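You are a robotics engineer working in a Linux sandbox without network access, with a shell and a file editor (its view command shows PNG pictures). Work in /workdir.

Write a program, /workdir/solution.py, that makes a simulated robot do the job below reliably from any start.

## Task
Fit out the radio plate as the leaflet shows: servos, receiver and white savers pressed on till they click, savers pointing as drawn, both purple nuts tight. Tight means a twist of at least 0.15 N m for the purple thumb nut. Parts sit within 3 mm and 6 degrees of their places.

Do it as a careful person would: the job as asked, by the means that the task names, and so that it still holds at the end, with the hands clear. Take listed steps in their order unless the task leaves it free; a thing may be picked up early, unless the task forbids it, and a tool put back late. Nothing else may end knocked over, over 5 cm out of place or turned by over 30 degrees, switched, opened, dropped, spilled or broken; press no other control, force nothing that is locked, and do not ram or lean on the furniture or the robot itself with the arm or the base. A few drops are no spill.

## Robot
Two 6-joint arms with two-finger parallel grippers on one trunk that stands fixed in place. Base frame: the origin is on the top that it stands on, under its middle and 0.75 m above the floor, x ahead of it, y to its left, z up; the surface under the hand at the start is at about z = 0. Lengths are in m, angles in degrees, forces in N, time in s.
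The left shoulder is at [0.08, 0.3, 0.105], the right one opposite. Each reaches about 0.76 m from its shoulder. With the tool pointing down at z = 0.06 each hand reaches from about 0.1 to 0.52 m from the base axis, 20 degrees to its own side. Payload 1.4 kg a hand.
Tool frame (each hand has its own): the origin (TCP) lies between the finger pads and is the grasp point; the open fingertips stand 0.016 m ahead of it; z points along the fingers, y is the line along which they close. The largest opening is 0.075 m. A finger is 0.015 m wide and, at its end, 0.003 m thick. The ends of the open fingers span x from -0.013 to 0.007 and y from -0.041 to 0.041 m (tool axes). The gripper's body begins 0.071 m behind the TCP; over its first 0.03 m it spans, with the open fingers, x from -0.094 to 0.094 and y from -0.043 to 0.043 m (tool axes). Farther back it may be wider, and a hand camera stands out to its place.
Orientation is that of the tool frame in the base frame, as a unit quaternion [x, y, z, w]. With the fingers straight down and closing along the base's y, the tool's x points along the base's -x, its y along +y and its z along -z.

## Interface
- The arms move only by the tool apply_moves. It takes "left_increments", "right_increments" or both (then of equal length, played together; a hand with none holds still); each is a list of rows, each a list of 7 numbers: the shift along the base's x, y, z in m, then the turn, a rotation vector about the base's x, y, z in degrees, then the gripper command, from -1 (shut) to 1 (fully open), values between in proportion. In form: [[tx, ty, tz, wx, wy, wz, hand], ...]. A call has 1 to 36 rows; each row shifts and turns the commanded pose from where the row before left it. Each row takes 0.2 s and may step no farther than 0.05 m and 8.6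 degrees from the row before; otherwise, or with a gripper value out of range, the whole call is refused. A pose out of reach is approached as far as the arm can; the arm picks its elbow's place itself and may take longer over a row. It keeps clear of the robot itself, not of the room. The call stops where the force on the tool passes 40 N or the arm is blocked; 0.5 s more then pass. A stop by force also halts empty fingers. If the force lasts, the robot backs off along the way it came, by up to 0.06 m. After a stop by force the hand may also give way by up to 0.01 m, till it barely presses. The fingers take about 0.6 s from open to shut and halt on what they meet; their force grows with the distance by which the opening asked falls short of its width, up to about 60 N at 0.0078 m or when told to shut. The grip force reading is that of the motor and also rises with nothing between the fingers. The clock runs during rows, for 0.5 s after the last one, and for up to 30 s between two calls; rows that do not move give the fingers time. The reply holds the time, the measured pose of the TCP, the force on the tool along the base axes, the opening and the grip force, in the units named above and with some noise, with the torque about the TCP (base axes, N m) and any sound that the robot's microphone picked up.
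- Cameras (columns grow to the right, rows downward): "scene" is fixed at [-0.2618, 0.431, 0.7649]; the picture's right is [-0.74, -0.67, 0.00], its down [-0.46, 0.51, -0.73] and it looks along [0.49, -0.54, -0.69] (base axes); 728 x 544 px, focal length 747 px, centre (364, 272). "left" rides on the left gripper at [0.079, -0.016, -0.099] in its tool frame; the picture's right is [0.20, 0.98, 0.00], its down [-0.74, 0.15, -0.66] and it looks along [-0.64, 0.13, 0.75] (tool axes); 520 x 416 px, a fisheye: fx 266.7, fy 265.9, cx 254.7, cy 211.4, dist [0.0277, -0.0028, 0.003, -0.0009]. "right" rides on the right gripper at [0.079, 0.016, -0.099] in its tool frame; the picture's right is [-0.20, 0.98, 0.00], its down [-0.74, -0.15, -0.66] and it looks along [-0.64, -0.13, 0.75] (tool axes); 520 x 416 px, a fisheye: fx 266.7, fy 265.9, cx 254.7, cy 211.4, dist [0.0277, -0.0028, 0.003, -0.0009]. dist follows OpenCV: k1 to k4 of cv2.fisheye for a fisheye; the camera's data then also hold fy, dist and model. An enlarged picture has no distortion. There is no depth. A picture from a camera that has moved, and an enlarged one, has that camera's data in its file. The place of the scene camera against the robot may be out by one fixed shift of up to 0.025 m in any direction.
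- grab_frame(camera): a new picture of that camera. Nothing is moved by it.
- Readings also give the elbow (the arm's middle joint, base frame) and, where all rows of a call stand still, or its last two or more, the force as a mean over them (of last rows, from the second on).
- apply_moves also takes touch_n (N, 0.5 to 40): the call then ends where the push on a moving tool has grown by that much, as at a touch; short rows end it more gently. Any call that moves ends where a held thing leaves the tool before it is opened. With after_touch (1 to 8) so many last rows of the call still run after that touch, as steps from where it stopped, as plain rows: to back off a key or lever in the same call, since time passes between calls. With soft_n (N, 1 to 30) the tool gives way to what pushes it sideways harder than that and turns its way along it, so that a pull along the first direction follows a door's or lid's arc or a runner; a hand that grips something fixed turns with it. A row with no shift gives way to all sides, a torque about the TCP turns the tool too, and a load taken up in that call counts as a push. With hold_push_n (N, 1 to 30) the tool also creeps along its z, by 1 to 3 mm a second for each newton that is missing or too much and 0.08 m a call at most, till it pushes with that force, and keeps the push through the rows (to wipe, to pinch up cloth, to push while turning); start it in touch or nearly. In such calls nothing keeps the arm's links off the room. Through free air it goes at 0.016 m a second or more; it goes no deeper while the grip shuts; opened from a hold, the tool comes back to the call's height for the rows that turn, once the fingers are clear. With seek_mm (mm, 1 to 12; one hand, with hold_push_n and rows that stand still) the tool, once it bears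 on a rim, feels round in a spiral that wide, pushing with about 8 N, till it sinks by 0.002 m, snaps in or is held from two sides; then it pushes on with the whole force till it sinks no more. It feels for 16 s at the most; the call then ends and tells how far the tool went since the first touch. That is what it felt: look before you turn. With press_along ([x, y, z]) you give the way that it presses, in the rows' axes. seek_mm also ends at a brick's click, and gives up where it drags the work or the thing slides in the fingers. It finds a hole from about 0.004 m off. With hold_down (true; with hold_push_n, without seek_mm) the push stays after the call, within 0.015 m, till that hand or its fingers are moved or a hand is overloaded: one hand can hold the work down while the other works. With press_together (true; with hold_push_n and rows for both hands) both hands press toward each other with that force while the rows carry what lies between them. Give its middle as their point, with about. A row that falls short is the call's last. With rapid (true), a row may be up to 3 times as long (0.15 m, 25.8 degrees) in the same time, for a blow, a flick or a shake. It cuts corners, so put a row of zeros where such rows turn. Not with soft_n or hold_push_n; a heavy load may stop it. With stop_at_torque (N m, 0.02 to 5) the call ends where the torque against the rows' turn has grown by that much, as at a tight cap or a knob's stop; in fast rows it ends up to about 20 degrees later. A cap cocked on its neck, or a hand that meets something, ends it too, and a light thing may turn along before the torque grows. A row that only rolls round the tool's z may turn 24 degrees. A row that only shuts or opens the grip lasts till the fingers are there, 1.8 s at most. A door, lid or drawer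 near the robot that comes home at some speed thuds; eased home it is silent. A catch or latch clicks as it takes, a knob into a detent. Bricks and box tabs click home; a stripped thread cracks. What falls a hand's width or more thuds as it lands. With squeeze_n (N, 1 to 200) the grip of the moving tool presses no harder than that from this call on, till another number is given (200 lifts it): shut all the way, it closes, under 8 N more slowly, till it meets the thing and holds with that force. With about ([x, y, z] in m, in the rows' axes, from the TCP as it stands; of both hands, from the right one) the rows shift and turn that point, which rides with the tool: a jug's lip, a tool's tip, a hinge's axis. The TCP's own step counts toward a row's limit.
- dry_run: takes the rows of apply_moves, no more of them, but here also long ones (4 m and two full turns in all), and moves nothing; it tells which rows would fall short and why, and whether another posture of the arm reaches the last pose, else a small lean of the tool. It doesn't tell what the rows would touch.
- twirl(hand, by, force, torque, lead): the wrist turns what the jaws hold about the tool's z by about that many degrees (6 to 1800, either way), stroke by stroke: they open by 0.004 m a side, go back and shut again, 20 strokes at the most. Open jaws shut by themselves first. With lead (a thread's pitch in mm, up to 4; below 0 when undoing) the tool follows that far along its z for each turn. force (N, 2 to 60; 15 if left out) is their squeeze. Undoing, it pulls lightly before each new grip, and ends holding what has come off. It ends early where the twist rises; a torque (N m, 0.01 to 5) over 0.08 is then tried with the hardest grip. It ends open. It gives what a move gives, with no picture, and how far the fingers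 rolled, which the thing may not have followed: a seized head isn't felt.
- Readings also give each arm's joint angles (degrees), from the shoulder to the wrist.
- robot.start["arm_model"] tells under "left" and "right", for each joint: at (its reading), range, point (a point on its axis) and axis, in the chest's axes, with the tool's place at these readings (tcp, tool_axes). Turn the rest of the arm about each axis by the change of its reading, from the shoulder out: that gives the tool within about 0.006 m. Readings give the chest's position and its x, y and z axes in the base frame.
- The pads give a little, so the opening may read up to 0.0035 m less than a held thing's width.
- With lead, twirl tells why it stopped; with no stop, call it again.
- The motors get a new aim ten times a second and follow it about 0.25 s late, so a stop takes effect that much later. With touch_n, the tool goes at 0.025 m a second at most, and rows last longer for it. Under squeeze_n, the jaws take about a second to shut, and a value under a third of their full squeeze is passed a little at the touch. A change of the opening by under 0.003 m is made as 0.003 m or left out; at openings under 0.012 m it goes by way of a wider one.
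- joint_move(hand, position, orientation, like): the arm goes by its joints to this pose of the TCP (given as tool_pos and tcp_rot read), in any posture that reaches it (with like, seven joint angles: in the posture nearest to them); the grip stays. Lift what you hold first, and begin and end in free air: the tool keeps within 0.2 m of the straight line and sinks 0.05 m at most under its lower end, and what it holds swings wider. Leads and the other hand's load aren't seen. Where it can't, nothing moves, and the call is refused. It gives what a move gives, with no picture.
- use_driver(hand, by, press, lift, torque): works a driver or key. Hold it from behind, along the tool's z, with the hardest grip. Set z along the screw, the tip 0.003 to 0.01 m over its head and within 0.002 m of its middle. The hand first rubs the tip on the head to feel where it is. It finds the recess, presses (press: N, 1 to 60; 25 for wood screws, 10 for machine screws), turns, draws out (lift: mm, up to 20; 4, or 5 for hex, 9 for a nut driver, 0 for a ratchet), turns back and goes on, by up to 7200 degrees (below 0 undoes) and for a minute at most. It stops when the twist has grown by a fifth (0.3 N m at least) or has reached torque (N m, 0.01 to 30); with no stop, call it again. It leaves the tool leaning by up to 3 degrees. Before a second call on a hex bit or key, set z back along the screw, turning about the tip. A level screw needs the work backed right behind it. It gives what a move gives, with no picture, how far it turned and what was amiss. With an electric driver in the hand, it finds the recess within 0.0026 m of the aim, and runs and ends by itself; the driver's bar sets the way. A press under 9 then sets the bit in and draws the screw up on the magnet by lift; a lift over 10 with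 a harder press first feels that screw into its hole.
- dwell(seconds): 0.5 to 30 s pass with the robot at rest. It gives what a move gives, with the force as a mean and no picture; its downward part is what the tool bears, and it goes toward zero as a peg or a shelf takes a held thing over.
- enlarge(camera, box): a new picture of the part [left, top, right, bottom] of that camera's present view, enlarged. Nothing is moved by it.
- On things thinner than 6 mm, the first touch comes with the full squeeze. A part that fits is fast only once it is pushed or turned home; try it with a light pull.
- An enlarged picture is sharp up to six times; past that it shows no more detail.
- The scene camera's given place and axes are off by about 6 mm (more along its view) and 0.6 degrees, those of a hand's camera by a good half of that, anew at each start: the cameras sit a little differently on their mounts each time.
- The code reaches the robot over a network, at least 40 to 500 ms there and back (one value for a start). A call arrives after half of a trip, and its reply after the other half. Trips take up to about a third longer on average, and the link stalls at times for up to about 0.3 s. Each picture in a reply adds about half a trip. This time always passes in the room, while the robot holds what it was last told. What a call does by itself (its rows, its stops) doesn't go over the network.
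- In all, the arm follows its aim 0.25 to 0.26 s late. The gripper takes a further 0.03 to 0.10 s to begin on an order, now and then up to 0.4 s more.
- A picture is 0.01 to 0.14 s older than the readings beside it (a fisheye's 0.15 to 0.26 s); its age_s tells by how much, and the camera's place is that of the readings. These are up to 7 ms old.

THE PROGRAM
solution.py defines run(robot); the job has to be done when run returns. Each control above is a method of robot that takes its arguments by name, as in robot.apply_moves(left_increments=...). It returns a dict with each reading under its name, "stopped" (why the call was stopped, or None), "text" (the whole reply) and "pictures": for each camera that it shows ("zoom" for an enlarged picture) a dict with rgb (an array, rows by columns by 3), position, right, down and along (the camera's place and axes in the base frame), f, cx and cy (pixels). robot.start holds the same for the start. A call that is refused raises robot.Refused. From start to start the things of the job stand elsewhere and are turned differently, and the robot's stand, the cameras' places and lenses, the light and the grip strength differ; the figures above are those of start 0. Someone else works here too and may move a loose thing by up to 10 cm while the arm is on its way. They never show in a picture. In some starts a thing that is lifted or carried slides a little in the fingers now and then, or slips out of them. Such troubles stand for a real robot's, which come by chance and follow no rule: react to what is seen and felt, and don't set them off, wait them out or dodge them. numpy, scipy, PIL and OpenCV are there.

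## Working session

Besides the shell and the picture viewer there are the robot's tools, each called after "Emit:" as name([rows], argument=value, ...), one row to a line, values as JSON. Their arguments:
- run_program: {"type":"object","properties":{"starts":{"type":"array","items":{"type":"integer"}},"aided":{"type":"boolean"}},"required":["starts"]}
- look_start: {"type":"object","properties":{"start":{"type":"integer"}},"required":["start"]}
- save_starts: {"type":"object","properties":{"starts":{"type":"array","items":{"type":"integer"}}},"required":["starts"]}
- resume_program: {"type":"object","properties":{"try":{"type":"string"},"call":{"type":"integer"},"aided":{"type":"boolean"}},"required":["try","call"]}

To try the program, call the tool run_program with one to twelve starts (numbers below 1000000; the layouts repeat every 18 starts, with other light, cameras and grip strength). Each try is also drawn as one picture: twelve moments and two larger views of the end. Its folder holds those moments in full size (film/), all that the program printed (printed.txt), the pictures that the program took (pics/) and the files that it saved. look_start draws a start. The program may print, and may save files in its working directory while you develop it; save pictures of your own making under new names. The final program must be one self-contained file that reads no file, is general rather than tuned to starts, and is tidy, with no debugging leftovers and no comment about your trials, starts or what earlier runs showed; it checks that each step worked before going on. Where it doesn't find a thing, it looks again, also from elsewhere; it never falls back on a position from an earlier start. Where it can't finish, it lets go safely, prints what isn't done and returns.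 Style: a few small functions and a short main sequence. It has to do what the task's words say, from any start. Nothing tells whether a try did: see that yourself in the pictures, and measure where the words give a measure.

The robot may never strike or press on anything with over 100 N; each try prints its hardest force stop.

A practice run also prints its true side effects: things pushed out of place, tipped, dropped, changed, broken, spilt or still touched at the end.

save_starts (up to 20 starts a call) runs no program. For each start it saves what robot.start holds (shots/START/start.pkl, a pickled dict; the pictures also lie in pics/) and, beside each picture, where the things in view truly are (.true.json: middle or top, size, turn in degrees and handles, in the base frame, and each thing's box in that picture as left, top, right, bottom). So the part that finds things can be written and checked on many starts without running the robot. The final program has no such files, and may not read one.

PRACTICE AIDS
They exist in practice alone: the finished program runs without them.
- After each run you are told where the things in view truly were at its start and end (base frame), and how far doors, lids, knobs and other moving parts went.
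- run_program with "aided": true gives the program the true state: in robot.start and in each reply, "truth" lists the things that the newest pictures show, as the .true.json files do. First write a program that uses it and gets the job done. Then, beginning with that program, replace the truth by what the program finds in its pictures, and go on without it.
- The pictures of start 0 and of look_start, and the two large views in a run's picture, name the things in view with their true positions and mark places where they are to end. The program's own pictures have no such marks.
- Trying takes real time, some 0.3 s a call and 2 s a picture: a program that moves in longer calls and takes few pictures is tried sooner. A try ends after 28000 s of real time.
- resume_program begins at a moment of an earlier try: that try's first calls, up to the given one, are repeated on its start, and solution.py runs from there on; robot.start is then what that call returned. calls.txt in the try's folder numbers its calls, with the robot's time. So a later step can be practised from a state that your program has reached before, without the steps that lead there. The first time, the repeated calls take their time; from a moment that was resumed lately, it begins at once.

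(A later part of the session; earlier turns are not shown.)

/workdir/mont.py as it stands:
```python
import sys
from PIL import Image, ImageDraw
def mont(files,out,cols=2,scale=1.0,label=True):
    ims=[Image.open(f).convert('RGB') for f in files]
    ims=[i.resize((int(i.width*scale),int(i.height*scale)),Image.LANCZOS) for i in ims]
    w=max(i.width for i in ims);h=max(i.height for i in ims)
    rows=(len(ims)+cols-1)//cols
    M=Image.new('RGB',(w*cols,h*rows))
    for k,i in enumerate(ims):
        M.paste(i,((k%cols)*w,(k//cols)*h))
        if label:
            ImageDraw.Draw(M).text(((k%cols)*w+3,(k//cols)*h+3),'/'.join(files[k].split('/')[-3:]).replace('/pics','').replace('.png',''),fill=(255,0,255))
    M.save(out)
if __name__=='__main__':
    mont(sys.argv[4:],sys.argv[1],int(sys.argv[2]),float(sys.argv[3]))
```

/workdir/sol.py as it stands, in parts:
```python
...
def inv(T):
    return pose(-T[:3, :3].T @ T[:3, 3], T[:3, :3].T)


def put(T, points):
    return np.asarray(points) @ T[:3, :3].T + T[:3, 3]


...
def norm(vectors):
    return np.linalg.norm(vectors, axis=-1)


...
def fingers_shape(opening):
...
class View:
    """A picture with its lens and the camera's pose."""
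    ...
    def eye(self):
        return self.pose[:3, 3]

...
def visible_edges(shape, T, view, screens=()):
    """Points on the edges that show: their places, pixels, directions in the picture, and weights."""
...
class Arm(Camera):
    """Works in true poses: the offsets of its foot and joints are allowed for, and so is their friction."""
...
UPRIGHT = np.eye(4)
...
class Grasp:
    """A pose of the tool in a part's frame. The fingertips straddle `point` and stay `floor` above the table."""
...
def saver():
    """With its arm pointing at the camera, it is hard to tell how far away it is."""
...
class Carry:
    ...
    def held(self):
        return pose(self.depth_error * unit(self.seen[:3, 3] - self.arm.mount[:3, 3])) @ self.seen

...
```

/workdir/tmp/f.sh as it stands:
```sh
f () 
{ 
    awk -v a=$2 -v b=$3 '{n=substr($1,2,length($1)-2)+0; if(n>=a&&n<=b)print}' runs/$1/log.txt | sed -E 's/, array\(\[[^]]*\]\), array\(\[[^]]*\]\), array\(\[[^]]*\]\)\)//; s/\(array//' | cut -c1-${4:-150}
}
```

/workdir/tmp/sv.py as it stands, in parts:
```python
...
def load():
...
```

Emit:
run_program(starts=[200,203,209,210,214,215,198,199,204,206,208,212])

```text
start 200: the program ran to its end; ended at 1577 s after 731 calls; force stops 0; side effects: none; picture: runs/039_start200/film.png
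truly, at the start (base frame, m): radio plate middle [0.182, -0.162, 0.045], turned -76.0 degrees; orange battery pack middle [0.378, -0.229, 0.015], turned -73.0 degrees; yellow battery bar middle [0.241, -0.343, 0.004], turned -85.0 degrees; blue servo middle [0.311, -0.136, 0.01], turned -110.0 degrees; white servo saver middle [0.385, -0.089, 0.006], turned -155.0 degrees; red servo middle [0.211, 0.065, 0.01], turned -171.0 degrees; white servo saver middle [0.079, 0.107, 0.006], turned -26.0 degrees; green receiver middle [0.384, -0.156, 0.009], turned 124.0 degrees; purple thumb nut middle [0.37, -0.017, 0.008], turned 63.0 degrees; purple thumb nut middle [0.358, -0.295, 0.008], turned -151.0 degrees; brass thumb nut middle [0.37, 0.31, 0.008], turned -90.0 degrees; brass thumb nut middle [0.37, 0.245, 0.008], turned -90.0 degrees; intake trumpet middle [0.309, 0.273, 0.021], turned -90.0 degrees; intake trumpet middle [0.305, 0.325, 0.021], turned -90.0 degrees; intake trumpet middle [0.305, 0.221, 0.021], turned -90.0 degrees; intake trumpet middle [0.309, 0.169, 0.021], turned -90.0 degrees
truly, at the end (base frame, m): radio plate middle [0.185, -0.162, 0.045], turned -74.0 degrees; orange battery pack middle [0.203, -0.226, 0.057], turned -74.0 degrees; yellow battery bar middle [0.203, -0.225, 0.076], turned -73.0 degrees; blue servo middle [0.164, -0.091, 0.038], turned -74.0 degrees; white servo saver middle [0.159, -0.139, 0.062], turned -74.0 degrees; red servo middle [0.176, -0.133, 0.038], turned -74.0 degrees; white servo saver middle [0.146, -0.096, 0.062], turned -74.0 degrees; green receiver middle [0.189, -0.176, 0.052], turned -74.0 degrees; purple thumb nut middle [0.237, -0.216, 0.087], turned 39.0 degrees; purple thumb nut middle [0.169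, -0.235, 0.087], turned -160.0 degrees; intake trumpet middle [0.309, 0.273, 0.021], turned -90.0 degrees; intake trumpet middle [0.305, 0.325, 0.021], turned -90.0 degrees; intake trumpet middle [0.305, 0.221, 0.021], turned -90.0 degrees; brass thumb nut middle [0.37, 0.31, 0.008], turned -90.0 degrees; brass thumb nut middle [0.37, 0.245, 0.008], turned -90.0 degrees; cylinder head middle [0.224, 0.25, 0.017], turned -90.0 degrees
The radio plate is fitted out.

start 203: the program ran to its end; ended at 1550 s after 721 calls; force stops 0; side effects: none; picture: runs/039_start203/film.png
truly, at the start (base frame, m): radio plate middle [0.36, -0.178, 0.045], turned -7.0 degrees; orange battery pack middle [0.259, 0.005, 0.015], turned 75.0 degrees; yellow battery bar middle [0.269, -0.325, 0.004], turned -80.0 degrees; blue servo middle [0.155, -0.254, 0.01], turned 55.0 degrees; white servo saver middle [0.508, 0.143, 0.006], turned -149.0 degrees; red servo middle [0.164, 0.027, 0.01], turned -117.0 degrees; white servo saver middle [0.269, 0.067, 0.006], turned -15.0 degrees; green receiver middle [0.412, 0.06, 0.009], turned 144.0 degrees; purple thumb nut middle [0.357, -0.321, 0.008], turned 139.0 degrees; purple thumb nut middle [0.381, -0.079, 0.008], turned -14.0 degrees; intake trumpet middle [0.355, 0.271, 0.021], turned -90.0 degrees; intake trumpet middle [0.359, 0.323, 0.021], turned -90.0 degrees; brass thumb nut middle [0.42, 0.295, 0.008], turned -90.0 degrees; intake trumpet middle [0.359, 0.219, 0.021], turned -90.0 degrees; brass thumb nut middle [0.42, 0.36, 0.008], turned -90.0 degrees; intake trumpet middle [0.355, 0.375, 0.021], turned -90.0 degrees
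truly, at the end (base frame, m): radio plate middle [0.36, -0.179, 0.045], turned -7.0 degrees; orange battery pack middle [0.425, -0.187, 0.057], turned 173.0 degrees; yellow battery bar middle [0.425, -0.186, 0.076], turned -7.0 degrees; blue servo middle [0.286, -0.17, 0.038], turned -7.0 degrees; white servo saver middle [0.284, -0.188, 0.062], turned -7.0 degrees; red servo middle [0.33, -0.175, 0.038], turned -7.0 degrees; white servo saver middle [0.328, -0.193, 0.062], turned -9.0 degrees; green receiver middle [0.374, -0.18, 0.052], turned -7.0 degrees; purple thumb nut middle [0.421, -0.221, 0.087], turned -142.0 degrees; purple thumb nut middle [0.43, -0.152, 0.087], turned -40.0 degrees; cylinder head middle [0.274, 0.3, 0.017], turned -90.0 degrees; intake trumpet middle [0.359, 0.323, 0.021], turned -90.0 degrees; intake trumpet middle [0.355, 0.375, 0.021], turned -90.0 degrees; intake trumpet middle [0.359, 0.219, 0.021], turned -90.0 degrees; brass thumb nut middle [0.42, 0.36, 0.008], turned -90.0 degrees; radio plate leaflet middle [0.573, -0.21, 0.133], turned -81.0 degrees
The radio plate is fitted out.

start 209: the program ran to its end; ended at 1654 s after 734 calls; force stops 0; side effects: none; picture: runs/039_start209/film.png
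truly, at the start (base frame, m): radio plate middle [0.254, -0.073, 0.045], turned -94.0 degrees; orange battery pack middle [0.352, -0.278, 0.015], turned 15.0 degrees; yellow battery bar middle [0.181, -0.223, 0.004], turned -60.0 degrees; blue servo middle [0.225, 0.177, 0.01], turned -145.0 degrees; white servo saver middle [0.163, -0.021, 0.006], turned 148.0 degrees; red servo middle [0.382, -0.015, 0.01], turned 115.0 degrees; white servo saver middle [0.397, 0.045, 0.006], turned -74.0 degrees; green receiver middle [0.463, 0.214, 0.009], turned -150.0 degrees; purple thumb nut middle [0.285, -0.225, 0.008], turned 158.0 degrees; purple thumb nut middle [0.405, -0.089, 0.008], turned 50.0 degrees; intake trumpet middle [0.355, 0.271, 0.021], turned -90.0 degrees; intake trumpet middle [0.359, 0.323, 0.021], turned -90.0 degrees; brass thumb nut middle [0.42, 0.295, 0.008], turned -90.0 degrees; intake trumpet middle [0.359, 0.219, 0.021], turned -90.0 degrees; brass thumb nut middle [0.42, 0.36, 0.008], turned -90.0 degrees; intake trumpet middle [0.355, 0.375, 0.021], turned -90.0 degrees
truly, at the end (base frame, m): radio plate middle [0.254, -0.073, 0.045], turned -94.0 degrees; orange battery pack middle [0.25, -0.139, 0.057], turned -94.0 degrees; yellow battery bar middle [0.249, -0.138, 0.076], turned 85.0 degrees; blue servo middle [0.26, 0.001, 0.038], turned -94.0 degrees; white servo saver middle [0.242, 0.002, 0.062], turned -94.0 degrees; red servo middle [0.257, -0.043, 0.038], turned -94.0 degrees; white servo saver middle [0.238, -0.042, 0.062], turned -94.0 degrees; green receiver middle [0.253, -0.087, 0.052], turned -95.0 degrees; purple thumb nut middle [0.284, -0.141, 0.087], turned -66.0 degrees; purple thumb nut middle [0.214, -0.136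, 0.087], turned 79.0 degrees; intake trumpet middle [0.359, 0.323, 0.021], turned -90.0 degrees; cylinder head middle [0.274, 0.3, 0.017], turned -90.0 degrees; intake trumpet middle [0.358, 0.271, 0.021], turned -84.0 degrees; intake trumpet middle [0.355, 0.375, 0.021], turned -90.0 degrees; intake trumpet middle [0.359, 0.219, 0.021], turned -90.0 degrees; brass thumb nut middle [0.42, 0.295, 0.008], turned -90.0 degrees
Setback with the speed servo: the grasp missed.
The radio plate is fitted out.

start 210: the program ran to its end; ended at 1350 s after 624 calls; force stops 0; side effects: none; picture: runs/039_start210/film.png
truly, at the start (base frame, m): radio plate middle [0.187, -0.089, 0.045], turned -114.0 degrees; orange battery pack middle [0.329, -0.06, 0.015], turned 92.0 degrees; yellow battery bar middle [0.343, -0.348, 0.004], turned -99.0 degrees; blue servo middle [0.325, -0.135, 0.01], turned 28.0 degrees; white servo saver middle [0.42, -0.322, 0.006], turned 78.0 degrees; red servo middle [0.32, 0.078, 0.01], turned 41.0 degrees; white servo saver middle [0.182, 0.067, 0.006], turned -138.0 degrees; green receiver middle [0.36, -0.235, 0.009], turned 0.0 degrees; purple thumb nut middle [0.338, 0.006, 0.008], turned 51.0 degrees; purple thumb nut middle [0.489, -0.354, 0.008], turned 131.0 degrees; intake trumpet middle [0.409, 0.273, 0.021], turned -90.0 degrees; intake trumpet middle [0.405, 0.325, 0.021], turned -90.0 degrees; intake trumpet middle [0.405, 0.221, 0.021], turned -90.0 degrees; brass thumb nut middle [0.47, 0.31, 0.008], turned -90.0 degrees; cylinder head middle [0.324, 0.25, 0.017], turned -90.0 degrees; brass thumb nut middle [0.47, 0.245, 0.008], turned -90.0 degrees
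truly, at the end (base frame, m): radio plate middle [0.185, -0.089, 0.045], turned -114.0 degrees; orange battery pack middle [0.158, -0.15, 0.057], turned 66.0 degrees; yellow battery bar middle [0.158, -0.149, 0.076], turned -114.0 degrees; blue servo middle [0.215, -0.022, 0.038], turned -114.0 degrees; white servo saver middle [0.181, -0.055, 0.062], turned -114.0 degrees; red servo middle [0.198, -0.062, 0.038], turned -115.0 degrees; white servo saver middle [0.199, -0.014, 0.062], turned -114.0 degrees; green receiver middle [0.18, -0.102, 0.052], turned -114.0 degrees; purple thumb nut middle [0.19, -0.164, 0.087], turned 24.0 degrees; purple thumb nut middle [0.126, -0.135, 0.087], turned -98.0 degrees; intake trumpet middle [0.409, 0.273, 0.021], turned -90.0 degrees; intake trumpet middle [0.405, 0.325, 0.021], turned -90.0 degrees; intake trumpet middle [0.405, 0.221, 0.021], turned -90.0 degrees; brass thumb nut middle [0.47, 0.31, 0.008], turned -90.0 degrees; cylinder head middle [0.324, 0.25, 0.017], turned -90.0 degrees; brass thumb nut middle [0.47, 0.245, 0.008], turned -90.0 degrees
Setback with the steering servo: it does not lie as it did.
The radio plate is fitted out.

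start 214: the program ran to its end; ended at 1866 s after 740 calls; force stops 0; side effects: none; picture: runs/039_start214/film.png
truly, at the start (base frame, m): radio plate middle [0.194, -0.059, 0.045], turned -177.0 degrees; orange battery pack middle [0.166, -0.201, 0.015], turned -144.0 degrees; yellow battery bar middle [0.318, -0.276, 0.004], turned -99.0 degrees; blue servo middle [0.239, 0.132, 0.01], turned -56.0 degrees; white servo saver middle [0.329, 0.02, 0.006], turned -110.0 degrees; red servo middle [0.394, 0.064, 0.01], turned 108.0 degrees; white servo saver middle [0.344, -0.063, 0.006], turned 65.0 degrees; green receiver middle [0.336, -0.194, 0.009], turned -84.0 degrees; purple thumb nut middle [0.354, 0.179, 0.008], turned -180.0 degrees; purple thumb nut middle [0.182, -0.284, 0.008], turned 120.0 degrees; intake trumpet middle [0.355, 0.271, 0.021], turned -90.0 degrees; intake trumpet middle [0.359, 0.323, 0.021], turned -90.0 degrees; brass thumb nut middle [0.42, 0.295, 0.008], turned -90.0 degrees; brass thumb nut middle [0.42, 0.36, 0.008], turned -90.0 degrees; intake trumpet middle [0.359, 0.219, 0.021], turned -90.0 degrees; intake trumpet middle [0.355, 0.375, 0.021], turned -90.0 degrees
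truly, at the end (base frame, m): radio plate middle [0.194, -0.059, 0.045], turned -178.0 degrees; orange battery pack middle [0.128, -0.062, 0.057], turned 2.0 degrees; yellow battery bar middle [0.128, -0.062, 0.076], turned 2.0 degrees; blue servo middle [0.267, -0.056, 0.038], turned -178.0 degrees; white servo saver middle [0.267, -0.038, 0.062], turned -178.0 degrees; red servo middle [0.224, -0.058, 0.038], turned -178.0 degrees; white servo saver middle [0.218, -0.041, 0.062], turned -142.0 degrees; green receiver middle [0.18, -0.06, 0.052], turned -178.0 degrees; purple thumb nut middle [0.129, -0.097, 0.087], turned 166.0 degrees; purple thumb nut middle [0.126, -0.027, 0.087], turned -130.0 degrees; intake trumpet middle [0.359, 0.323, 0.021], turned -90.0 degrees; cylinder head middle [0.274, 0.3, 0.017], turned -90.0 degrees; intake trumpet middle [0.355, 0.375, 0.021], turned -90.0 degrees; intake trumpet middle [0.359, 0.219, 0.021], turned -90.0 degrees; brass thumb nut middle [0.42, 0.36, 0.008], turned -90.0 degrees; engine crankcase middle [0.295, 0.52, 0.07], turned -90.0 degrees
The radio plate is fitted out.

start 215: the program ran to its end; ended at 1580 s after 775 calls; force stops 0; side effects: none; picture: runs/039_start215/film.png
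truly, at the start (base frame, m): radio plate middle [0.27, -0.19, 0.045], turned -174.0 degrees; orange battery pack middle [0.472, -0.268, 0.015], turned 115.0 degrees; yellow battery bar middle [0.253, -0.351, 0.004], turned -115.0 degrees; blue servo middle [0.426, -0.033, 0.01], turned 11.0 degrees; white servo saver middle [0.298, 0.073, 0.006], turned 1.0 degrees; red servo middle [0.126, 0.086, 0.01], turned -54.0 degrees; white servo saver middle [0.248, 0.103, 0.006], turned -67.0 degrees; green receiver middle [0.412, -0.095, 0.009], turned 121.0 degrees; purple thumb nut middle [0.409, -0.16, 0.008], turned -119.0 degrees; purple thumb nut middle [0.46, -0.327, 0.008], turned -164.0 degrees; intake trumpet middle [0.409, 0.273, 0.021], turned -90.0 degrees; intake trumpet middle [0.405, 0.325, 0.021], turned -90.0 degrees; intake trumpet middle [0.405, 0.221, 0.021], turned -90.0 degrees; brass thumb nut middle [0.47, 0.31, 0.008], turned -90.0 degrees; cylinder head middle [0.324, 0.25, 0.017], turned -90.0 degrees; brass thumb nut middle [0.47, 0.245, 0.008], turned -90.0 degrees
truly, at the end (base frame, m): radio plate middle [0.269, -0.19, 0.045], turned -173.0 degrees; orange battery pack middle [0.204, -0.198, 0.057], turned -174.0 degrees; yellow battery bar middle [0.204, -0.198, 0.076], turned -173.0 degrees; blue servo middle [0.343, -0.181, 0.038], turned -173.0 degrees; white servo saver middle [0.297, -0.168, 0.062], turned -174.0 degrees; red servo middle [0.299, -0.186, 0.038], turned -174.0 degrees; white servo saver middle [0.341, -0.163, 0.062], turned -174.0 degrees; green receiver middle [0.255, -0.191, 0.052], turned -173.0 degrees; purple thumb nut middle [0.208, -0.232, 0.087], turned -34.0 degrees; purple thumb nut middle [0.2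, -0.162, 0.087], turned -69.0 degrees; cylinder head middle [0.324, 0.25, 0.017], turned -90.0 degrees; intake trumpet middle [0.405, 0.325, 0.021], turned -90.0 degrees; intake trumpet middle [0.409, 0.273, 0.021], turned -90.0 degrees; intake trumpet middle [0.405, 0.221, 0.021], turned -90.0 degrees; engine crankcase middle [0.345, 0.47, 0.07], turned -90.0 degrees; intake trumpet middle [0.409, 0.169, 0.021], turned -90.0 degrees
Setback with the battery bar: it does not lie as it did.
Setback with the battery bar: a move was cut short.
Setback with the speed saver: it does not lie as it did.
The radio plate is fitted out.

start 198: the program ran to its end; ended at 1612 s after 665 calls; force stops 0; side effects: none; picture: runs/039_start198/film.png
truly, at the start (base frame, m): radio plate middle [0.155, -0.12, 0.045], turned -65.0 degrees; orange battery pack middle [0.278, -0.219, 0.015], turned -4.0 degrees; yellow battery bar middle [0.352, -0.147, 0.004], turned -64.0 degrees; blue servo middle [0.379, 0.07, 0.01], turned -31.0 degrees; white servo saver middle [0.065, 0.061, 0.006], turned -52.0 degrees; red servo middle [0.166, 0.069, 0.01], turned 44.0 degrees; white servo saver middle [0.328, -0.083, 0.006], turned 131.0 degrees; green receiver middle [0.277, -0.029, 0.009], turned -9.0 degrees; purple thumb nut middle [0.332, -0.217, 0.008], turned -94.0 degrees; purple thumb nut middle [0.368, -0.332, 0.008], turned 101.0 degrees; intake trumpet middle [0.355, 0.271, 0.021], turned -90.0 degrees; intake trumpet middle [0.359, 0.323, 0.021], turned -90.0 degrees; brass thumb nut middle [0.42, 0.295, 0.008], turned -90.0 degrees; intake trumpet middle [0.359, 0.219, 0.021], turned -90.0 degrees; brass thumb nut middle [0.42, 0.36, 0.008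], turned -90.0 degrees; intake trumpet middle [0.355, 0.375, 0.021], turned -90.0 degrees
truly, at the end (base frame, m): radio plate middle [0.156, -0.119, 0.045], turned -64.0 degrees; orange battery pack middle [0.184, -0.178, 0.057], turned -64.0 degrees; yellow battery bar middle [0.184, -0.179, 0.076], turned -64.0 degrees; blue servo middle [0.123, -0.053, 0.038], turned -65.0 degrees; white servo saver middle [0.107, -0.061, 0.062], turned -64.0 degrees; red servo middle [0.143, -0.092, 0.038], turned -64.0 degrees; white servo saver middle [0.126, -0.1, 0.062], turned -64.0 degrees; green receiver middle [0.162, -0.132, 0.052], turned -65.0 degrees; purple thumb nut middle [0.216, -0.163, 0.087], turned 47.0 degrees; purple thumb nut middle [0.153, -0.194, 0.087], turned -171.0 degrees; intake trumpet middle [0.355, 0.271, 0.021], turned -90.0 degrees; intake trumpet middle [0.359, 0.323, 0.021], turned -90.0 degrees; brass thumb nut middle [0.42, 0.295, 0.008], turned -90.0 degrees; intake trumpet middle [0.359, 0.219, 0.021], turned -90.0 degrees; brass thumb nut middle [0.42, 0.36, 0.008], turned -90.0 degrees; intake trumpet middle [0.355, 0.375, 0.021], turned -90.0 degrees
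Setback with the speed servo: it does not lie as it did.
The radio plate is fitted out.

start 199: the program ran to its end; ended at 1974 s after 918 calls; force stops 0; side effects: none; picture: runs/039_start199/film.png
truly, at the start (base frame, m): radio plate middle [0.186, 0.058, 0.045], turned -145.0 degrees; orange battery pack middle [0.305, -0.206, 0.015], turned -9.0 degrees; yellow battery bar middle [0.274, -0.328, 0.004], turned -87.0 degrees; blue servo middle [0.272, -0.114, 0.01], turned 117.0 degrees; white servo saver middle [0.215, -0.12, 0.006], turned 1.0 degrees; red servo middle [0.19, -0.215, 0.01], turned 64.0 degrees; white servo saver middle [0.335, -0.097, 0.006], turned -81.0 degrees; green receiver middle [0.367, 0.068, 0.009], turned 122.0 degrees; purple thumb nut middle [0.401, -0.142, 0.008], turned 30.0 degrees; purple thumb nut middle [0.397, -0.221, 0.008], turned 172.0 degrees; intake trumpet middle [0.355, 0.271, 0.021], turned -90.0 degrees; intake trumpet middle [0.359, 0.323, 0.021], turned -90.0 degrees; brass thumb nut middle [0.42, 0.295, 0.008], turned -90.0 degrees; brass thumb nut middle [0.42, 0.36, 0.008], turned -90.0 degrees; intake trumpet middle [0.359, 0.219, 0.021], turned -90.0 degrees; intake trumpet middle [0.355, 0.375, 0.021], turned -90.0 degrees
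truly, at the end (base frame, m): radio plate middle [0.185, 0.057, 0.045], turned -144.0 degrees; orange battery pack middle [0.132, 0.018, 0.057], turned 36.0 degrees; yellow battery bar middle [0.132, 0.018, 0.076], turned 36.0 degrees; blue servo middle [0.244, 0.101, 0.038], turned -144.0 degrees; white servo saver middle [0.198, 0.09, 0.062], turned -144.0 degrees; red servo middle [0.209, 0.075, 0.038], turned -144.0 degrees; white servo saver middle [0.233, 0.116, 0.062], turned -142.0 degrees; green receiver middle [0.173, 0.049, 0.052], turned -143.0 degrees; purple thumb nut middle [0.152, -0.01, 0.087], turned 56.0 degrees; purple thumb nut middle [0.111, 0.046, 0.087], turned 43.0 degrees; cylinder head middle [0.274, 0.3, 0.017], turned -90.0 degrees; intake trumpet middle [0.355, 0.271, 0.021], turned -90.0 degrees; intake trumpet middle [0.359, 0.323, 0.021], turned -90.0 degrees; intake trumpet middle [0.359, 0.219, 0.021], turned -90.0 degrees; intake trumpet middle [0.355, 0.375, 0.021], turned -90.0 degrees; brass thumb nut middle [0.42, 0.295, 0.008], turned -90.0 degrees
Setback with the steering servo: it does not lie as it did.
Setback with the receiver: something is in the way.
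The radio plate is fitted out.

start 204: the program ran to its end; ended at 1597 s after 744 calls; force stops 0; side effects: none; picture: runs/039_start204/film.png
truly, at the start (base frame, m): radio plate middle [0.227, -0.108, 0.045], turned -96.0 degrees; orange battery pack middle [0.421, -0.133, 0.015], turned 96.0 degrees; yellow battery bar middle [0.396, -0.286, 0.004], turned -129.0 degrees; blue servo middle [0.096, 0.069, 0.01], turned 58.0 degrees; white servo saver middle [0.299, 0.053, 0.006], turned 53.0 degrees; red servo middle [0.207, 0.074, 0.01], turned 45.0 degrees; white servo saver middle [0.366, 0.126, 0.006], turned -132.0 degrees; green receiver middle [0.155, 0.212, 0.009], turned -147.0 degrees; purple thumb nut middle [0.456, 0.092, 0.008], turned 74.0 degrees; purple thumb nut middle [0.41, 0.034, 0.008], turned 87.0 degrees; intake trumpet middle [0.355, 0.271, 0.021], turned -90.0 degrees; brass thumb nut middle [0.42, 0.295, 0.008], turned -90.0 degrees; intake trumpet middle [0.359, 0.323, 0.021], turned -90.0 degrees; brass thumb nut middle [0.42, 0.36, 0.008], turned -90.0 degrees; intake trumpet middle [0.359, 0.219, 0.021], turned -90.0 degrees; intake trumpet middle [0.355, 0.375, 0.021], turned -90.0 degrees
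truly, at the end (base frame, m): radio plate middle [0.228, -0.109, 0.045], turned -96.0 degrees; orange battery pack middle [0.22, -0.174, 0.057], turned 84.0 degrees; yellow battery bar middle [0.221, -0.174, 0.076], turned -96.0 degrees; blue servo middle [0.236, -0.035, 0.038], turned -96.0 degrees; white servo saver middle [0.218, -0.033, 0.062], turned -96.0 degrees; red servo middle [0.231, -0.079, 0.038], turned -96.0 degrees; white servo saver middle [0.213, -0.077, 0.062], turned -95.0 degrees; green receiver middle [0.226, -0.122, 0.052], turned -96.0 degrees; purple thumb nut middle [0.186, -0.17, 0.087], turned -10.0 degrees; purple thumb nut middle [0.256, -0.178, 0.087], turned 36.0 degrees; intake trumpet middle [0.355, 0.271, 0.021], turned -90.0 degrees; intake trumpet middle [0.359, 0.323, 0.021], turned -90.0 degrees; cylinder head middle [0.274, 0.3, 0.017], turned -90.0 degrees; intake trumpet middle [0.359, 0.219, 0.021], turned -90.0 degrees; intake trumpet middle [0.355, 0.375, 0.021], turned -90.0 degrees; brass thumb nut middle [0.42, 0.295, 0.008], turned -90.0 degrees
The radio plate is fitted out.

start 206: the program ran to its end; ended at 2034 s after 1049 calls; force stops 0; side effects: none; picture: runs/039_start206/film.png
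truly, at the start (base frame, m): radio plate middle [0.348, -0.185, 0.045], turned 82.0 degrees; orange battery pack middle [0.164, -0.349, 0.015], turned -145.0 degrees; yellow battery bar middle [0.188, -0.531, 0.004], turned -100.0 degrees; blue servo middle [0.336, -0.376, 0.01], turned 18.0 degrees; white servo saver middle [0.428, -0.325, 0.006], turned 67.0 degrees; red servo middle [0.461, -0.187, 0.01], turned 59.0 degrees; white servo saver middle [0.245, -0.164, 0.006], turned 92.0 degrees; green receiver middle [0.458, -0.572, 0.009], turned 74.0 degrees; purple thumb nut middle [0.364, -0.588, 0.008], turned -172.0 degrees; purple thumb nut middle [0.481, -0.409, 0.008], turned -31.0 degrees; camshaft middle [0.45, 0.27, 0.019], turned -90.0 degrees; engine crankcase middle [0.345, 0.27, 0.07], turned -90.0 degrees; crankshaft middle [0.487, 0.269, 0.025], turned -90.0 degrees; wooden shaft rest middle [0.47, 0.27, 0.015], turned -90.0 degrees; intake trumpet middle [0.405, 0.125, 0.021], turned -90.0 degrees; brass thumb nut middle [0.47, 0.11, 0.008], turned -90.0 degrees
truly, at the end (base frame, m): radio plate middle [0.334, -0.174, 0.045], turned 93.0 degrees; orange battery pack middle [0.331, -0.108, 0.057], turned -87.0 degrees; yellow battery bar middle [0.331, -0.108, 0.076], turned -87.0 degrees; blue servo middle [0.338, -0.247, 0.038], turned 93.0 degrees; white servo saver middle [0.356, -0.246, 0.062], turned 93.0 degrees; red servo middle [0.336, -0.203, 0.038], turned 93.0 degrees; white servo saver middle [0.354, -0.202, 0.062], turned 93.0 degrees; green receiver middle [0.334, -0.16, 0.052], turned 93.0 degrees; purple thumb nut middle [0.366, -0.106, 0.087], turned -87.0 degrees; purple thumb nut middle [0.296, -0.109, 0.087],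 turned -15.0 degrees; camshaft middle [0.45, 0.27, 0.019], turned -90.0 degrees; engine crankcase middle [0.345, 0.27, 0.07], turned -90.0 degrees; crankshaft middle [0.487, 0.269, 0.025], turned -90.0 degrees; wooden shaft rest middle [0.47, 0.27, 0.015], turned -90.0 degrees; intake trumpet middle [0.405, 0.125, 0.021], turned -90.0 degrees; cam cover middle [0.47, 0.48, 0.012], turned -90.0 degrees
Setback with the steering servo: it does not lie as it did.
Setback with the speed servo: a move was cut short.
Setback with the speed servo: a move was cut short.
Setback with the speed servo: it is not in the fingers as it should be.
Setback with the speed servo: a move was cut short.
Setback with the battery: it is not in the fingers as it should be.
The radio plate is fitted out.

start 208: the program ran to its end; ended at 1620 s after 723 calls; force stops 0; side effects: none; picture: runs/039_start208/film.png
truly, at the start (base frame, m): radio plate middle [0.204, -0.16, 0.045], turned 8.0 degrees; orange battery pack middle [0.186, -0.293, 0.015], turned 47.0 degrees; yellow battery bar middle [0.288, -0.328, 0.004], turned -81.0 degrees; blue servo middle [0.266, 0.081, 0.01], turned -37.0 degrees; white servo saver middle [0.45, -0.173, 0.006], turned -172.0 degrees; red servo middle [0.37, 0.096, 0.01], turned -111.0 degrees; white servo saver middle [0.337, -0.124, 0.006], turned 10.0 degrees; green receiver middle [0.291, -0.045, 0.009], turned 0.0 degrees; purple thumb nut middle [0.397, -0.19, 0.008], turned -174.0 degrees; purple thumb nut middle [0.342, -0.248, 0.008], turned -151.0 degrees; intake trumpet middle [0.409, 0.273, 0.021], turned -90.0 degrees; intake trumpet middle [0.405, 0.325, 0.021], turned -90.0 degrees; intake trumpet middle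 [0.405, 0.221, 0.021], turned -90.0 degrees; brass thumb nut middle [0.47, 0.31, 0.008], turned -90.0 degrees; cylinder head middle [0.324, 0.25, 0.017], turned -90.0 degrees; brass thumb nut middle [0.47, 0.245, 0.008], turned -90.0 degrees
truly, at the end (base frame, m): radio plate middle [0.204, -0.161, 0.045], turned 8.0 degrees; orange battery pack middle [0.269, -0.152, 0.057], turned -172.0 degrees; yellow battery bar middle [0.269, -0.152, 0.076], turned 8.0 degrees; blue servo middle [0.13, -0.171, 0.038], turned 7.0 degrees; white servo saver middle [0.176, -0.183, 0.062], turned 8.0 degrees; red servo middle [0.174, -0.165, 0.038], turned 8.0 degrees; white servo saver middle [0.133, -0.189, 0.062], turned 8.0 degrees; green receiver middle [0.218, -0.159, 0.052], turned 8.0 degrees; purple thumb nut middle [0.274, -0.186, 0.087], turned 175.0 degrees; purple thumb nut middle [0.264, -0.117, 0.087], turned 49.0 degrees; cylinder head middle [0.324, 0.251, 0.017], turned -91.0 degrees; intake trumpet middle [0.409, 0.273, 0.021], turned -90.0 degrees; intake trumpet middle [0.405, 0.221, 0.021], turned -90.0 degrees; intake trumpet middle [0.409, 0.169, 0.021], turned -90.0 degrees; brass thumb nut middle [0.47, 0.31, 0.008], turned -90.0 degrees; brass thumb nut middle [0.47, 0.245, 0.008], turned -90.0 degrees
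Setback with the speed servo: a move was cut short.
Setback with the battery: something is in the way.
The radio plate is fitted out.

start 212: the program ran to its end; ended at 1426 s after 707 calls; force stops 0; side effects: none; picture: runs/039_start212/film.png
truly, at the start (base frame, m): radio plate middle [0.316, -0.188, 0.045], turned -81.0 degrees; yellow battery bar middle [0.33, -0.356, 0.004], turned -77.0 degrees; blue servo middle [0.479, -0.212, 0.01], turned -177.0 degrees; white servo saver middle [0.505, -0.069, 0.006], turned 107.0 degrees; red servo middle [0.434, -0.008, 0.01], turned -138.0 degrees; white servo saver middle [0.337, 0.053, 0.006], turned 18.0 degrees; green receiver middle [0.337, -0.032, 0.009], turned -82.0 degrees; purple thumb nut middle [0.408, -0.409, 0.008], turned 96.0 degrees; purple thumb nut middle [0.429, -0.299, 0.008], turned 96.0 degrees; intake trumpet middle [0.405, 0.275, 0.021], turned -90.0 degrees; intake trumpet middle [0.409, 0.223, 0.021], turned -90.0 degrees; brass thumb nut middle [0.47, 0.26, 0.008], turned -90.0 degrees; intake trumpet middle [0.405, 0.171, 0.021], turned -90.0 degrees; cylinder head middle [0.324, 0.2, 0.017], turned -90.0 degrees; brass thumb nut middle [0.47, 0.195, 0.008], turned -90.0 degrees; camshaft middle [0.45, 0.42, 0.019], turned -90.0 degrees
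truly, at the end (base frame, m): radio plate middle [0.316, -0.188, 0.045], turned -81.0 degrees; orange battery pack middle [0.326, -0.253, 0.057], turned 99.0 degrees; yellow battery bar middle [0.327, -0.253, 0.076], turned -81.0 degrees; blue servo middle [0.305, -0.115, 0.038], turned -81.0 degrees; white servo saver middle [0.293, -0.161, 0.062], turned -80.0 degrees; red servo middle [0.311, -0.158, 0.038], turned -81.0 degrees; white servo saver middle [0.286, -0.118, 0.062], turned -80.0 degrees; green receiver middle [0.318, -0.202, 0.052], turned -81.0 degrees; purple thumb nut middle [0.361, -0.248, 0.087], turned 165.0 degrees; purple thumb nut middle [0.292, -0.259, 0.087], turned -138.0 degrees; intake trumpet middle [0.405, 0.275, 0.021], turned -90.0 degrees; intake trumpet middle [0.409, 0.223, 0.021], turned -90.0 degrees; brass thumb nut middle [0.47, 0.26, 0.008], turned -90.0 degrees; intake trumpet middle [0.405, 0.171, 0.021], turned -90.0 degrees; cylinder head middle [0.324, 0.2, 0.017], turned -90.0 degrees; brass thumb nut middle [0.47, 0.195, 0.008], turned -90.0 degrees
Setback with finding the plate and the parts: the plate is not to be seen.
The radio plate is fitted out.
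```

```bash
cd /workdir; cp final.py tmp/final_v6.py; cp -r src tmp/src_v6; ls runs/039_start214; ls runs/039_start214/pics | tail -40; tail -75 runs/039_start214/calls.txt | cut -c1-160
```

```text
calls.txt
film
film.png
pics
printed.txt
solution.py
744_zoom.json
744_zoom.png
746_zoom.json
746_zoom.png
747_zoom.json
747_zoom.png
752_zoom.json
752_zoom.png
753_zoom.json
753_zoom.png
757_zoom.json
757_zoom.png
758_zoom.json
758_zoom.png
760_zoom.json
760_zoom.png
761_zoom.json
761_zoom.png
766_scene.json
766_scene.png
768_zoom.json
768_zoom.png
774_zoom.json
774_zoom.png
776_zoom.json
776_zoom.png
777_zoom.json
777_zoom.png
784_zoom.json
784_zoom.png
785_zoom.json
785_zoom.png
789_zoom.json
789_zoom.png
790_zoom.json
790_zoom.png
792_zoom.json
792_zoom.png
793_zoom.json
793_zoom.png
666 1701.7 s joint_move
667 1703.5 s apply_moves
668 1705.9 s apply_moves
669 1709.3 s apply_moves
670 1709.7 s enlarge
671 1713.1 s apply_moves
672 1714.8 s apply_moves
673 1716.5 s apply_moves
674 1718.3 s apply_moves
675 1719.5 s joint_move
676 1721.3 s apply_moves
677 1723.6 s apply_moves
678 1724.0 s grab_frame
679 1729.3 s apply_moves
680 1729.7 s enlarge
681 1733.3 s apply_moves
682 1736.0 s apply_moves
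683 1737.7 s apply_moves
684 1740.4 s apply_moves
685 1740.7 s enlarge
686 1745.1 s apply_moves
687 1745.5 s enlarge
688 1746.2 s enlarge
689 1749.1 s apply_moves
690 1752.2 s apply_moves
691 1755.4 s apply_moves
692 1758.5 s apply_moves
693 1759.0 s enlarge
694 1759.6 s enlarge
695 1763.0 s apply_moves
696 1766.1 s apply_moves
697 1769.2 s apply_moves
698 1769.6 s enlarge
699 1770.2 s enlarge
700 1773.4 s apply_moves
701 1773.7 s enlarge
702 1774.4 s enlarge
703 1776.6 s apply_moves
704 1779.9 s apply_moves
705 1782.2 s apply_moves
706 1784.9 s apply_moves
707 1785.2 s grab_frame
708 1788.6 s apply_moves
709 1789.0 s enlarge
710 1792.5 s apply_moves
711 1795.7 s apply_moves
712 1798.4 s apply_moves
713 1800.1 s apply_moves
714 1802.8 s apply_moves
715 1803.3 s enlarge
716 1810.4 s apply_moves
717 1810.9 s enlarge
718 1811.5 s enlarge
719 1814.4 s apply_moves
720 1817.6 s apply_moves
721 1820.8 s apply_moves
722 1823.9 s apply_moves
723 1827.1 s apply_moves
724 1830.1 s apply_moves
725 1830.5 s enlarge
726 1831.2 s enlarge
727 1834.6 s apply_moves
728 1837.7 s apply_moves
729 1840.8 s apply_moves
730 1841.2 s enlarge
731 1841.8 s enlarge
732 1844.7 s apply_moves
733 1845.1 s enlarge
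734 1845.7 s enlarge
735 1848.0 s apply_moves
736 1851.3 s apply_moves
737 1853.8 s apply_moves
738 1856.5 s apply_moves
739 1864.8 s apply_moves
740 1866.1 s apply_moves
```

View /workdir/runs/039_start214/film.png

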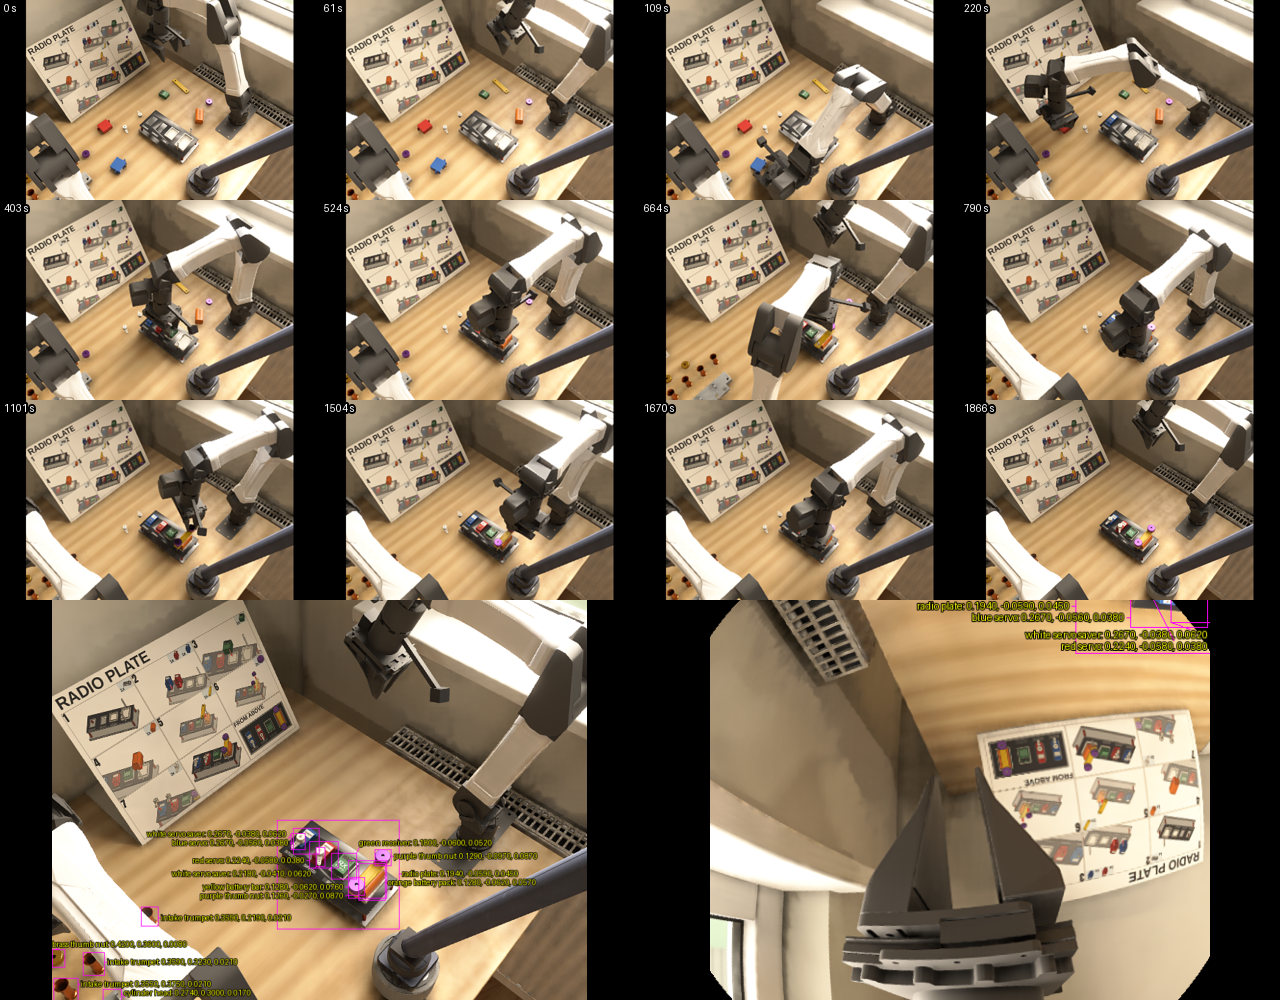

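```bash
cd /workdir; P=runs/039_start214/pics; python3 mont.py tmp/m.png 4 0.6 $P/768_zoom.png $P/774_zoom.png $P/776_zoom.png $P/784_zoom.png $P/789_zoom.png $P/792_zoom.png $P/793_zoom.png $P/760_zoom.png; ./py -c "
from PIL import Image; print(Image.open('tmp/m.png').size)"
```

```text
(1248, 624)
```

View /workdir/tmp/m.png

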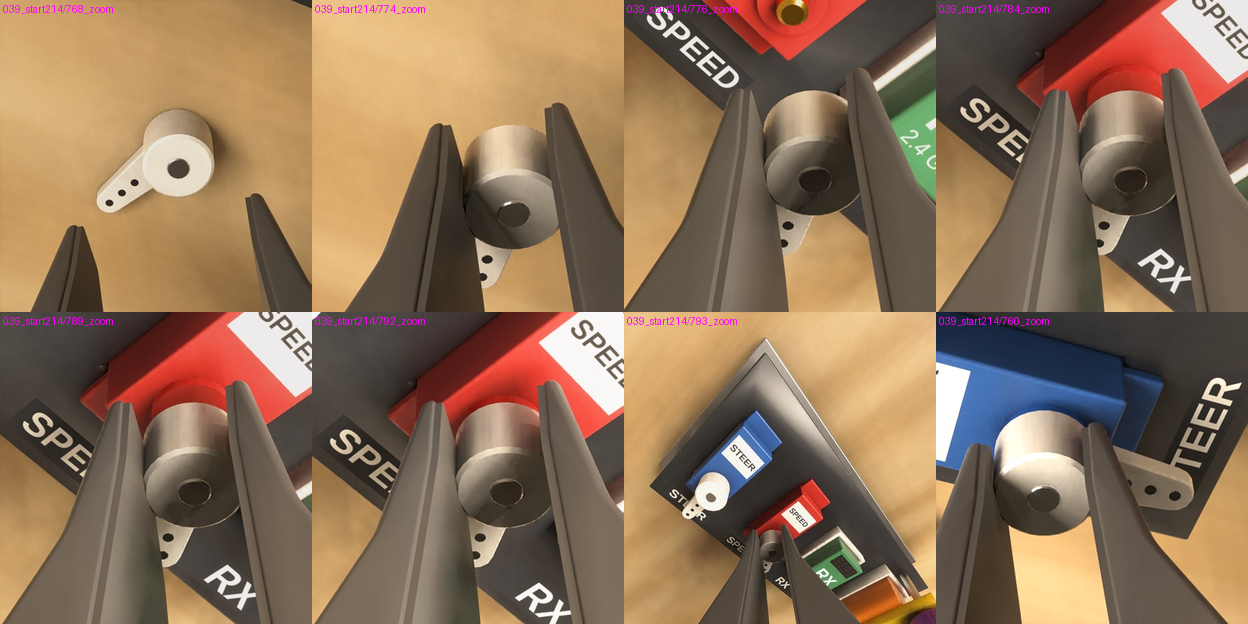

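```bash
cd /workdir; grep -l "pop" runs/*/log.txt runs/*/printed.txt | head; grep -h "pop" runs/*/log.txt runs/*/printed.txt | cut -c1-200 | head -5; cat > tmp/vis1.py <<'E'
from sol import *; import pickle
st=pickle.load(open('/workdir/shots/0/start.pkl','rb'))
class R: start=st
for side in ('right','left'):
    arm=Arm(R,side); sv=saver(); v=View(st['pictures'][side],arm.mount)
    out=[]
    for h in range(0,360,15):
        row=[]
        for tilt in (-12,0,12):
            g=Grasp(UPRIGHT,(0,0,0),h,tilt,15,4.5); held=inv(g.pose)
            p,px,al,w=visible_edges(sv.shape,held,v,[(fingers_shape(0.0142),np.eye(4))])
            loc=put(g.pose,p); far=norm(loc[:,:2])>0.009
            row.append((int(w[far].sum()),int(w.sum())))
        print(side,h,'arm dir in tool',np.round(-held[:3,1],1)[:2],row)
E
./py tmp/vis1.py
```

```text
runs/034_start57/log.txt
runs/037_start85/log.txt
[208]   >> joint_move heard: pop
[232]   >> apply_moves heard: pop
right 0 arm dir in tool [-0. -1.] [(77, 172), (74, 166), (72, 173)]
right 15 arm dir in tool [ 0.3 -1. ] [(89, 181), (88, 177), (86, 184)]
right 30 arm dir in tool [ 0.5 -0.9] [(91, 180), (90, 176), (90, 185)]
right 45 arm dir in tool [ 0.7 -0.7] [(93, 179), (91, 175), (92, 185)]
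right 60 arm dir in tool [ 0.8 -0.5] [(97, 186), (96, 183), (96, 191)]
right 75 arm dir in tool [ 0.9 -0.3] [(98, 187), (97, 185), (97, 194)]
right 90 arm dir in tool [ 1. -0.] [(98, 190), (98, 187), (97, 195)]
right 105 arm dir in tool [0.9 0.3] [(98, 190), (98, 188), (98, 197)]
right 120 arm dir in tool [0.8 0.5] [(98, 186), (96, 183), (97, 192)]
right 135 arm dir in tool [0.7 0.7] [(94, 185), (93, 183), (94, 193)]
right 150 arm dir in tool [0.5 0.9] [(94, 187), (94, 187), (94, 195)]
right 165 arm dir in tool [0.3 1. ] [(93, 189), (92, 188), (92, 196)]
right 180 arm dir in tool [0. 1.] [(91, 190), (90, 188), (90, 196)]
right 195 arm dir in tool [-0.3  1. ] [(86, 188), (84, 180), (84, 189)]
right 210 arm dir in tool [-0.5  0.9] [(72, 171), (66, 163), (65, 169)]
right 225 arm dir in tool [-0.7  0.7] [(49, 147), (41, 137), (38, 142)]
right 240 arm dir in tool [-0.8  0.5] [(9, 107), (3, 100), (7, 112)]
right 255 arm dir in tool [-0.9  0.3] [(17, 116), (29, 125), (39, 143)]
right 270 arm dir in tool [-1.  0.] [(49, 147), (65, 161), (86, 191)]
right 285 arm dir in tool [-0.9 -0.3] [(47, 145), (61, 157), (79, 183)]
right 300 arm dir in tool [-0.8 -0.5] [(17, 116), (23, 120), (33, 138)]
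right 315 arm dir in tool [-0.7 -0.7] [(0, 101), (3, 100), (6, 111)]
right 330 arm dir in tool [-0.5 -0.9] [(22, 123), (17, 115), (15, 120)]
right 345 arm dir in tool [-0.3 -1. ] [(59, 156), (51, 144), (49, 157)]
left 0 arm dir in tool [-0. -1.] [(91, 190), (90, 188), (90, 196)]
left 15 arm dir in tool [ 0.3 -1. ] [(93, 189), (92, 188), (92, 196)]
left 30 arm dir in tool [ 0.5 -0.9] [(94, 187), (94, 187), (94, 195)]
left 45 arm dir in tool [ 0.7 -0.7] [(94, 185), (93, 183), (94, 193)]
left 60 arm dir in tool [ 0.8 -0.5] [(98, 186), (96, 183), (98, 193)]
left 75 arm dir in tool [ 0.9 -0.3] [(98, 190), (98, 188), (98, 197)]
left 90 arm dir in tool [ 1. -0.] [(98, 190), (98, 187), (97, 195)]
left 105 arm dir in tool [0.9 0.3] [(98, 187), (97, 185), (97, 194)]
left 120 arm dir in tool [0.8 0.5] [(97, 186), (96, 183), (96, 191)]
left 135 arm dir in tool [0.7 0.7] [(93, 179), (91, 175), (92, 185)]
left 150 arm dir in tool [0.5 0.9] [(91, 180), (90, 176), (90, 185)]
left 165 arm dir in tool [0.3 1. ] [(89, 181), (88, 177), (86, 184)]
left 180 arm dir in tool [0. 1.] [(77, 172), (74, 166), (72, 173)]
left 195 arm dir in tool [-0.3  1. ] [(59, 156), (51, 144), (49, 157)]
left 210 arm dir in tool [-0.5  0.9] [(22, 123), (17, 114), (15, 120)]
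left 225 arm dir in tool [-0.7  0.7] [(0, 101), (3, 100), (6, 111)]
left 240 arm dir in tool [-0.8  0.5] [(17, 116), (23, 120), (33, 138)]
left 255 arm dir in tool [-0.9  0.3] [(45, 143), (60, 156), (79, 183)]
left 270 arm dir in tool [-1.  0.] [(49, 147), (65, 161), (86, 191)]
left 285 arm dir in tool [-0.9 -0.3] [(17, 116), (29, 125), (38, 142)]
left 300 arm dir in tool [-0.8 -0.5] [(10, 108), (3, 100), (7, 112)]
left 315 arm dir in tool [-0.7 -0.7] [(49, 147), (41, 137), (38, 143)]
left 330 arm dir in tool [-0.5 -0.9] [(72, 171), (67, 164), (65, 169)]
left 345 arm dir in tool [-0.3 -1. ] [(86, 188), (84, 180), (84, 189)]
```

```bash
cd /workdir; cat > solution.py <<'E'
import numpy as np
def tell(robot,tag,r):
    T=robot.grab_frame(camera='scene').get('truth',[])+r.get('truth',[])
    seen={}
    for t in T:
        if t['name'].startswith(('white','radio plate','red')) and 'leaf' not in t['name']: seen[t['name'][:3]+str(t['centre'])]=(t['yaw'],t['tilt'])
    print(tag,r['right_tool_pos'],r['right_contact_force'],r['right_moment'],r['right_width'],[l for l in r['text'].split('\n') if 'heard' in l or 'stopped' in l],seen)
def run(robot):
    tell(robot,'start',robot.start)
    for k in range(3):
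        r=robot.apply_moves(right_increments=[[0,0,0,0,0,-2,-1]]*2+[[0,0,0,0,0,0,-1]]*2); tell(robot,'turn',r)
    r=robot.apply_moves(right_increments=[[0,0,0,0,0,2,-1]]*6+[[0,0,0,0,0,0,-1]]*2); tell(robot,'back',r)
    for k in range(6):
        r=robot.apply_moves(right_increments=[[0,0,0.002,0,0,0,-1]]*2+[[0,0,0,0,0,0,-1]]*2); tell(robot,'lift',r)
E
. tmp/f.sh; f 034_start57 200 212; f 037_start85 224 236
```

```text
[200] see_plate score 0.71/319 ([ 0.3,  0.1, -0.5, -0.3, -0.3,  0.2]) 1.1s
[200] OFF red serv [ 0.8  0.4 29.2 -0.   0.2  0.1] F [0.9, -1.2, 0.7]
[202] see_held score 0.70/211 [ 0.7  0.2 -0.4 -0.1  0.8 -0. ] 1.0s
[203] see_plate score 0.70/318 ([ 0.5,  0. , -0. , -0. , -0.2, -0. ]) 1.8s
[203] OFF red serv [-0.1 -0.4 20.5 -0.6  0.1  0.2] F [0.8, -0.2, 1.9]
[204] press 20
[206] press 25
[207]   >> apply_moves heard: snap
[208]   >> joint_move heard: pop
[209]   >> apply_moves heard: snap
[210] CHECKPOINT 3
[210] STEP 4 t 364.3
[212] identify purple nut [ 625.3 -384.7   10. ] 0.24/188
[224] SETBACK something is in the way
[230] see_held score 0.58/293 [ 0.3  0.1  0.3 -0.   0.5  0.8] 1.6s
[232]   >> apply_moves heard: pop
```

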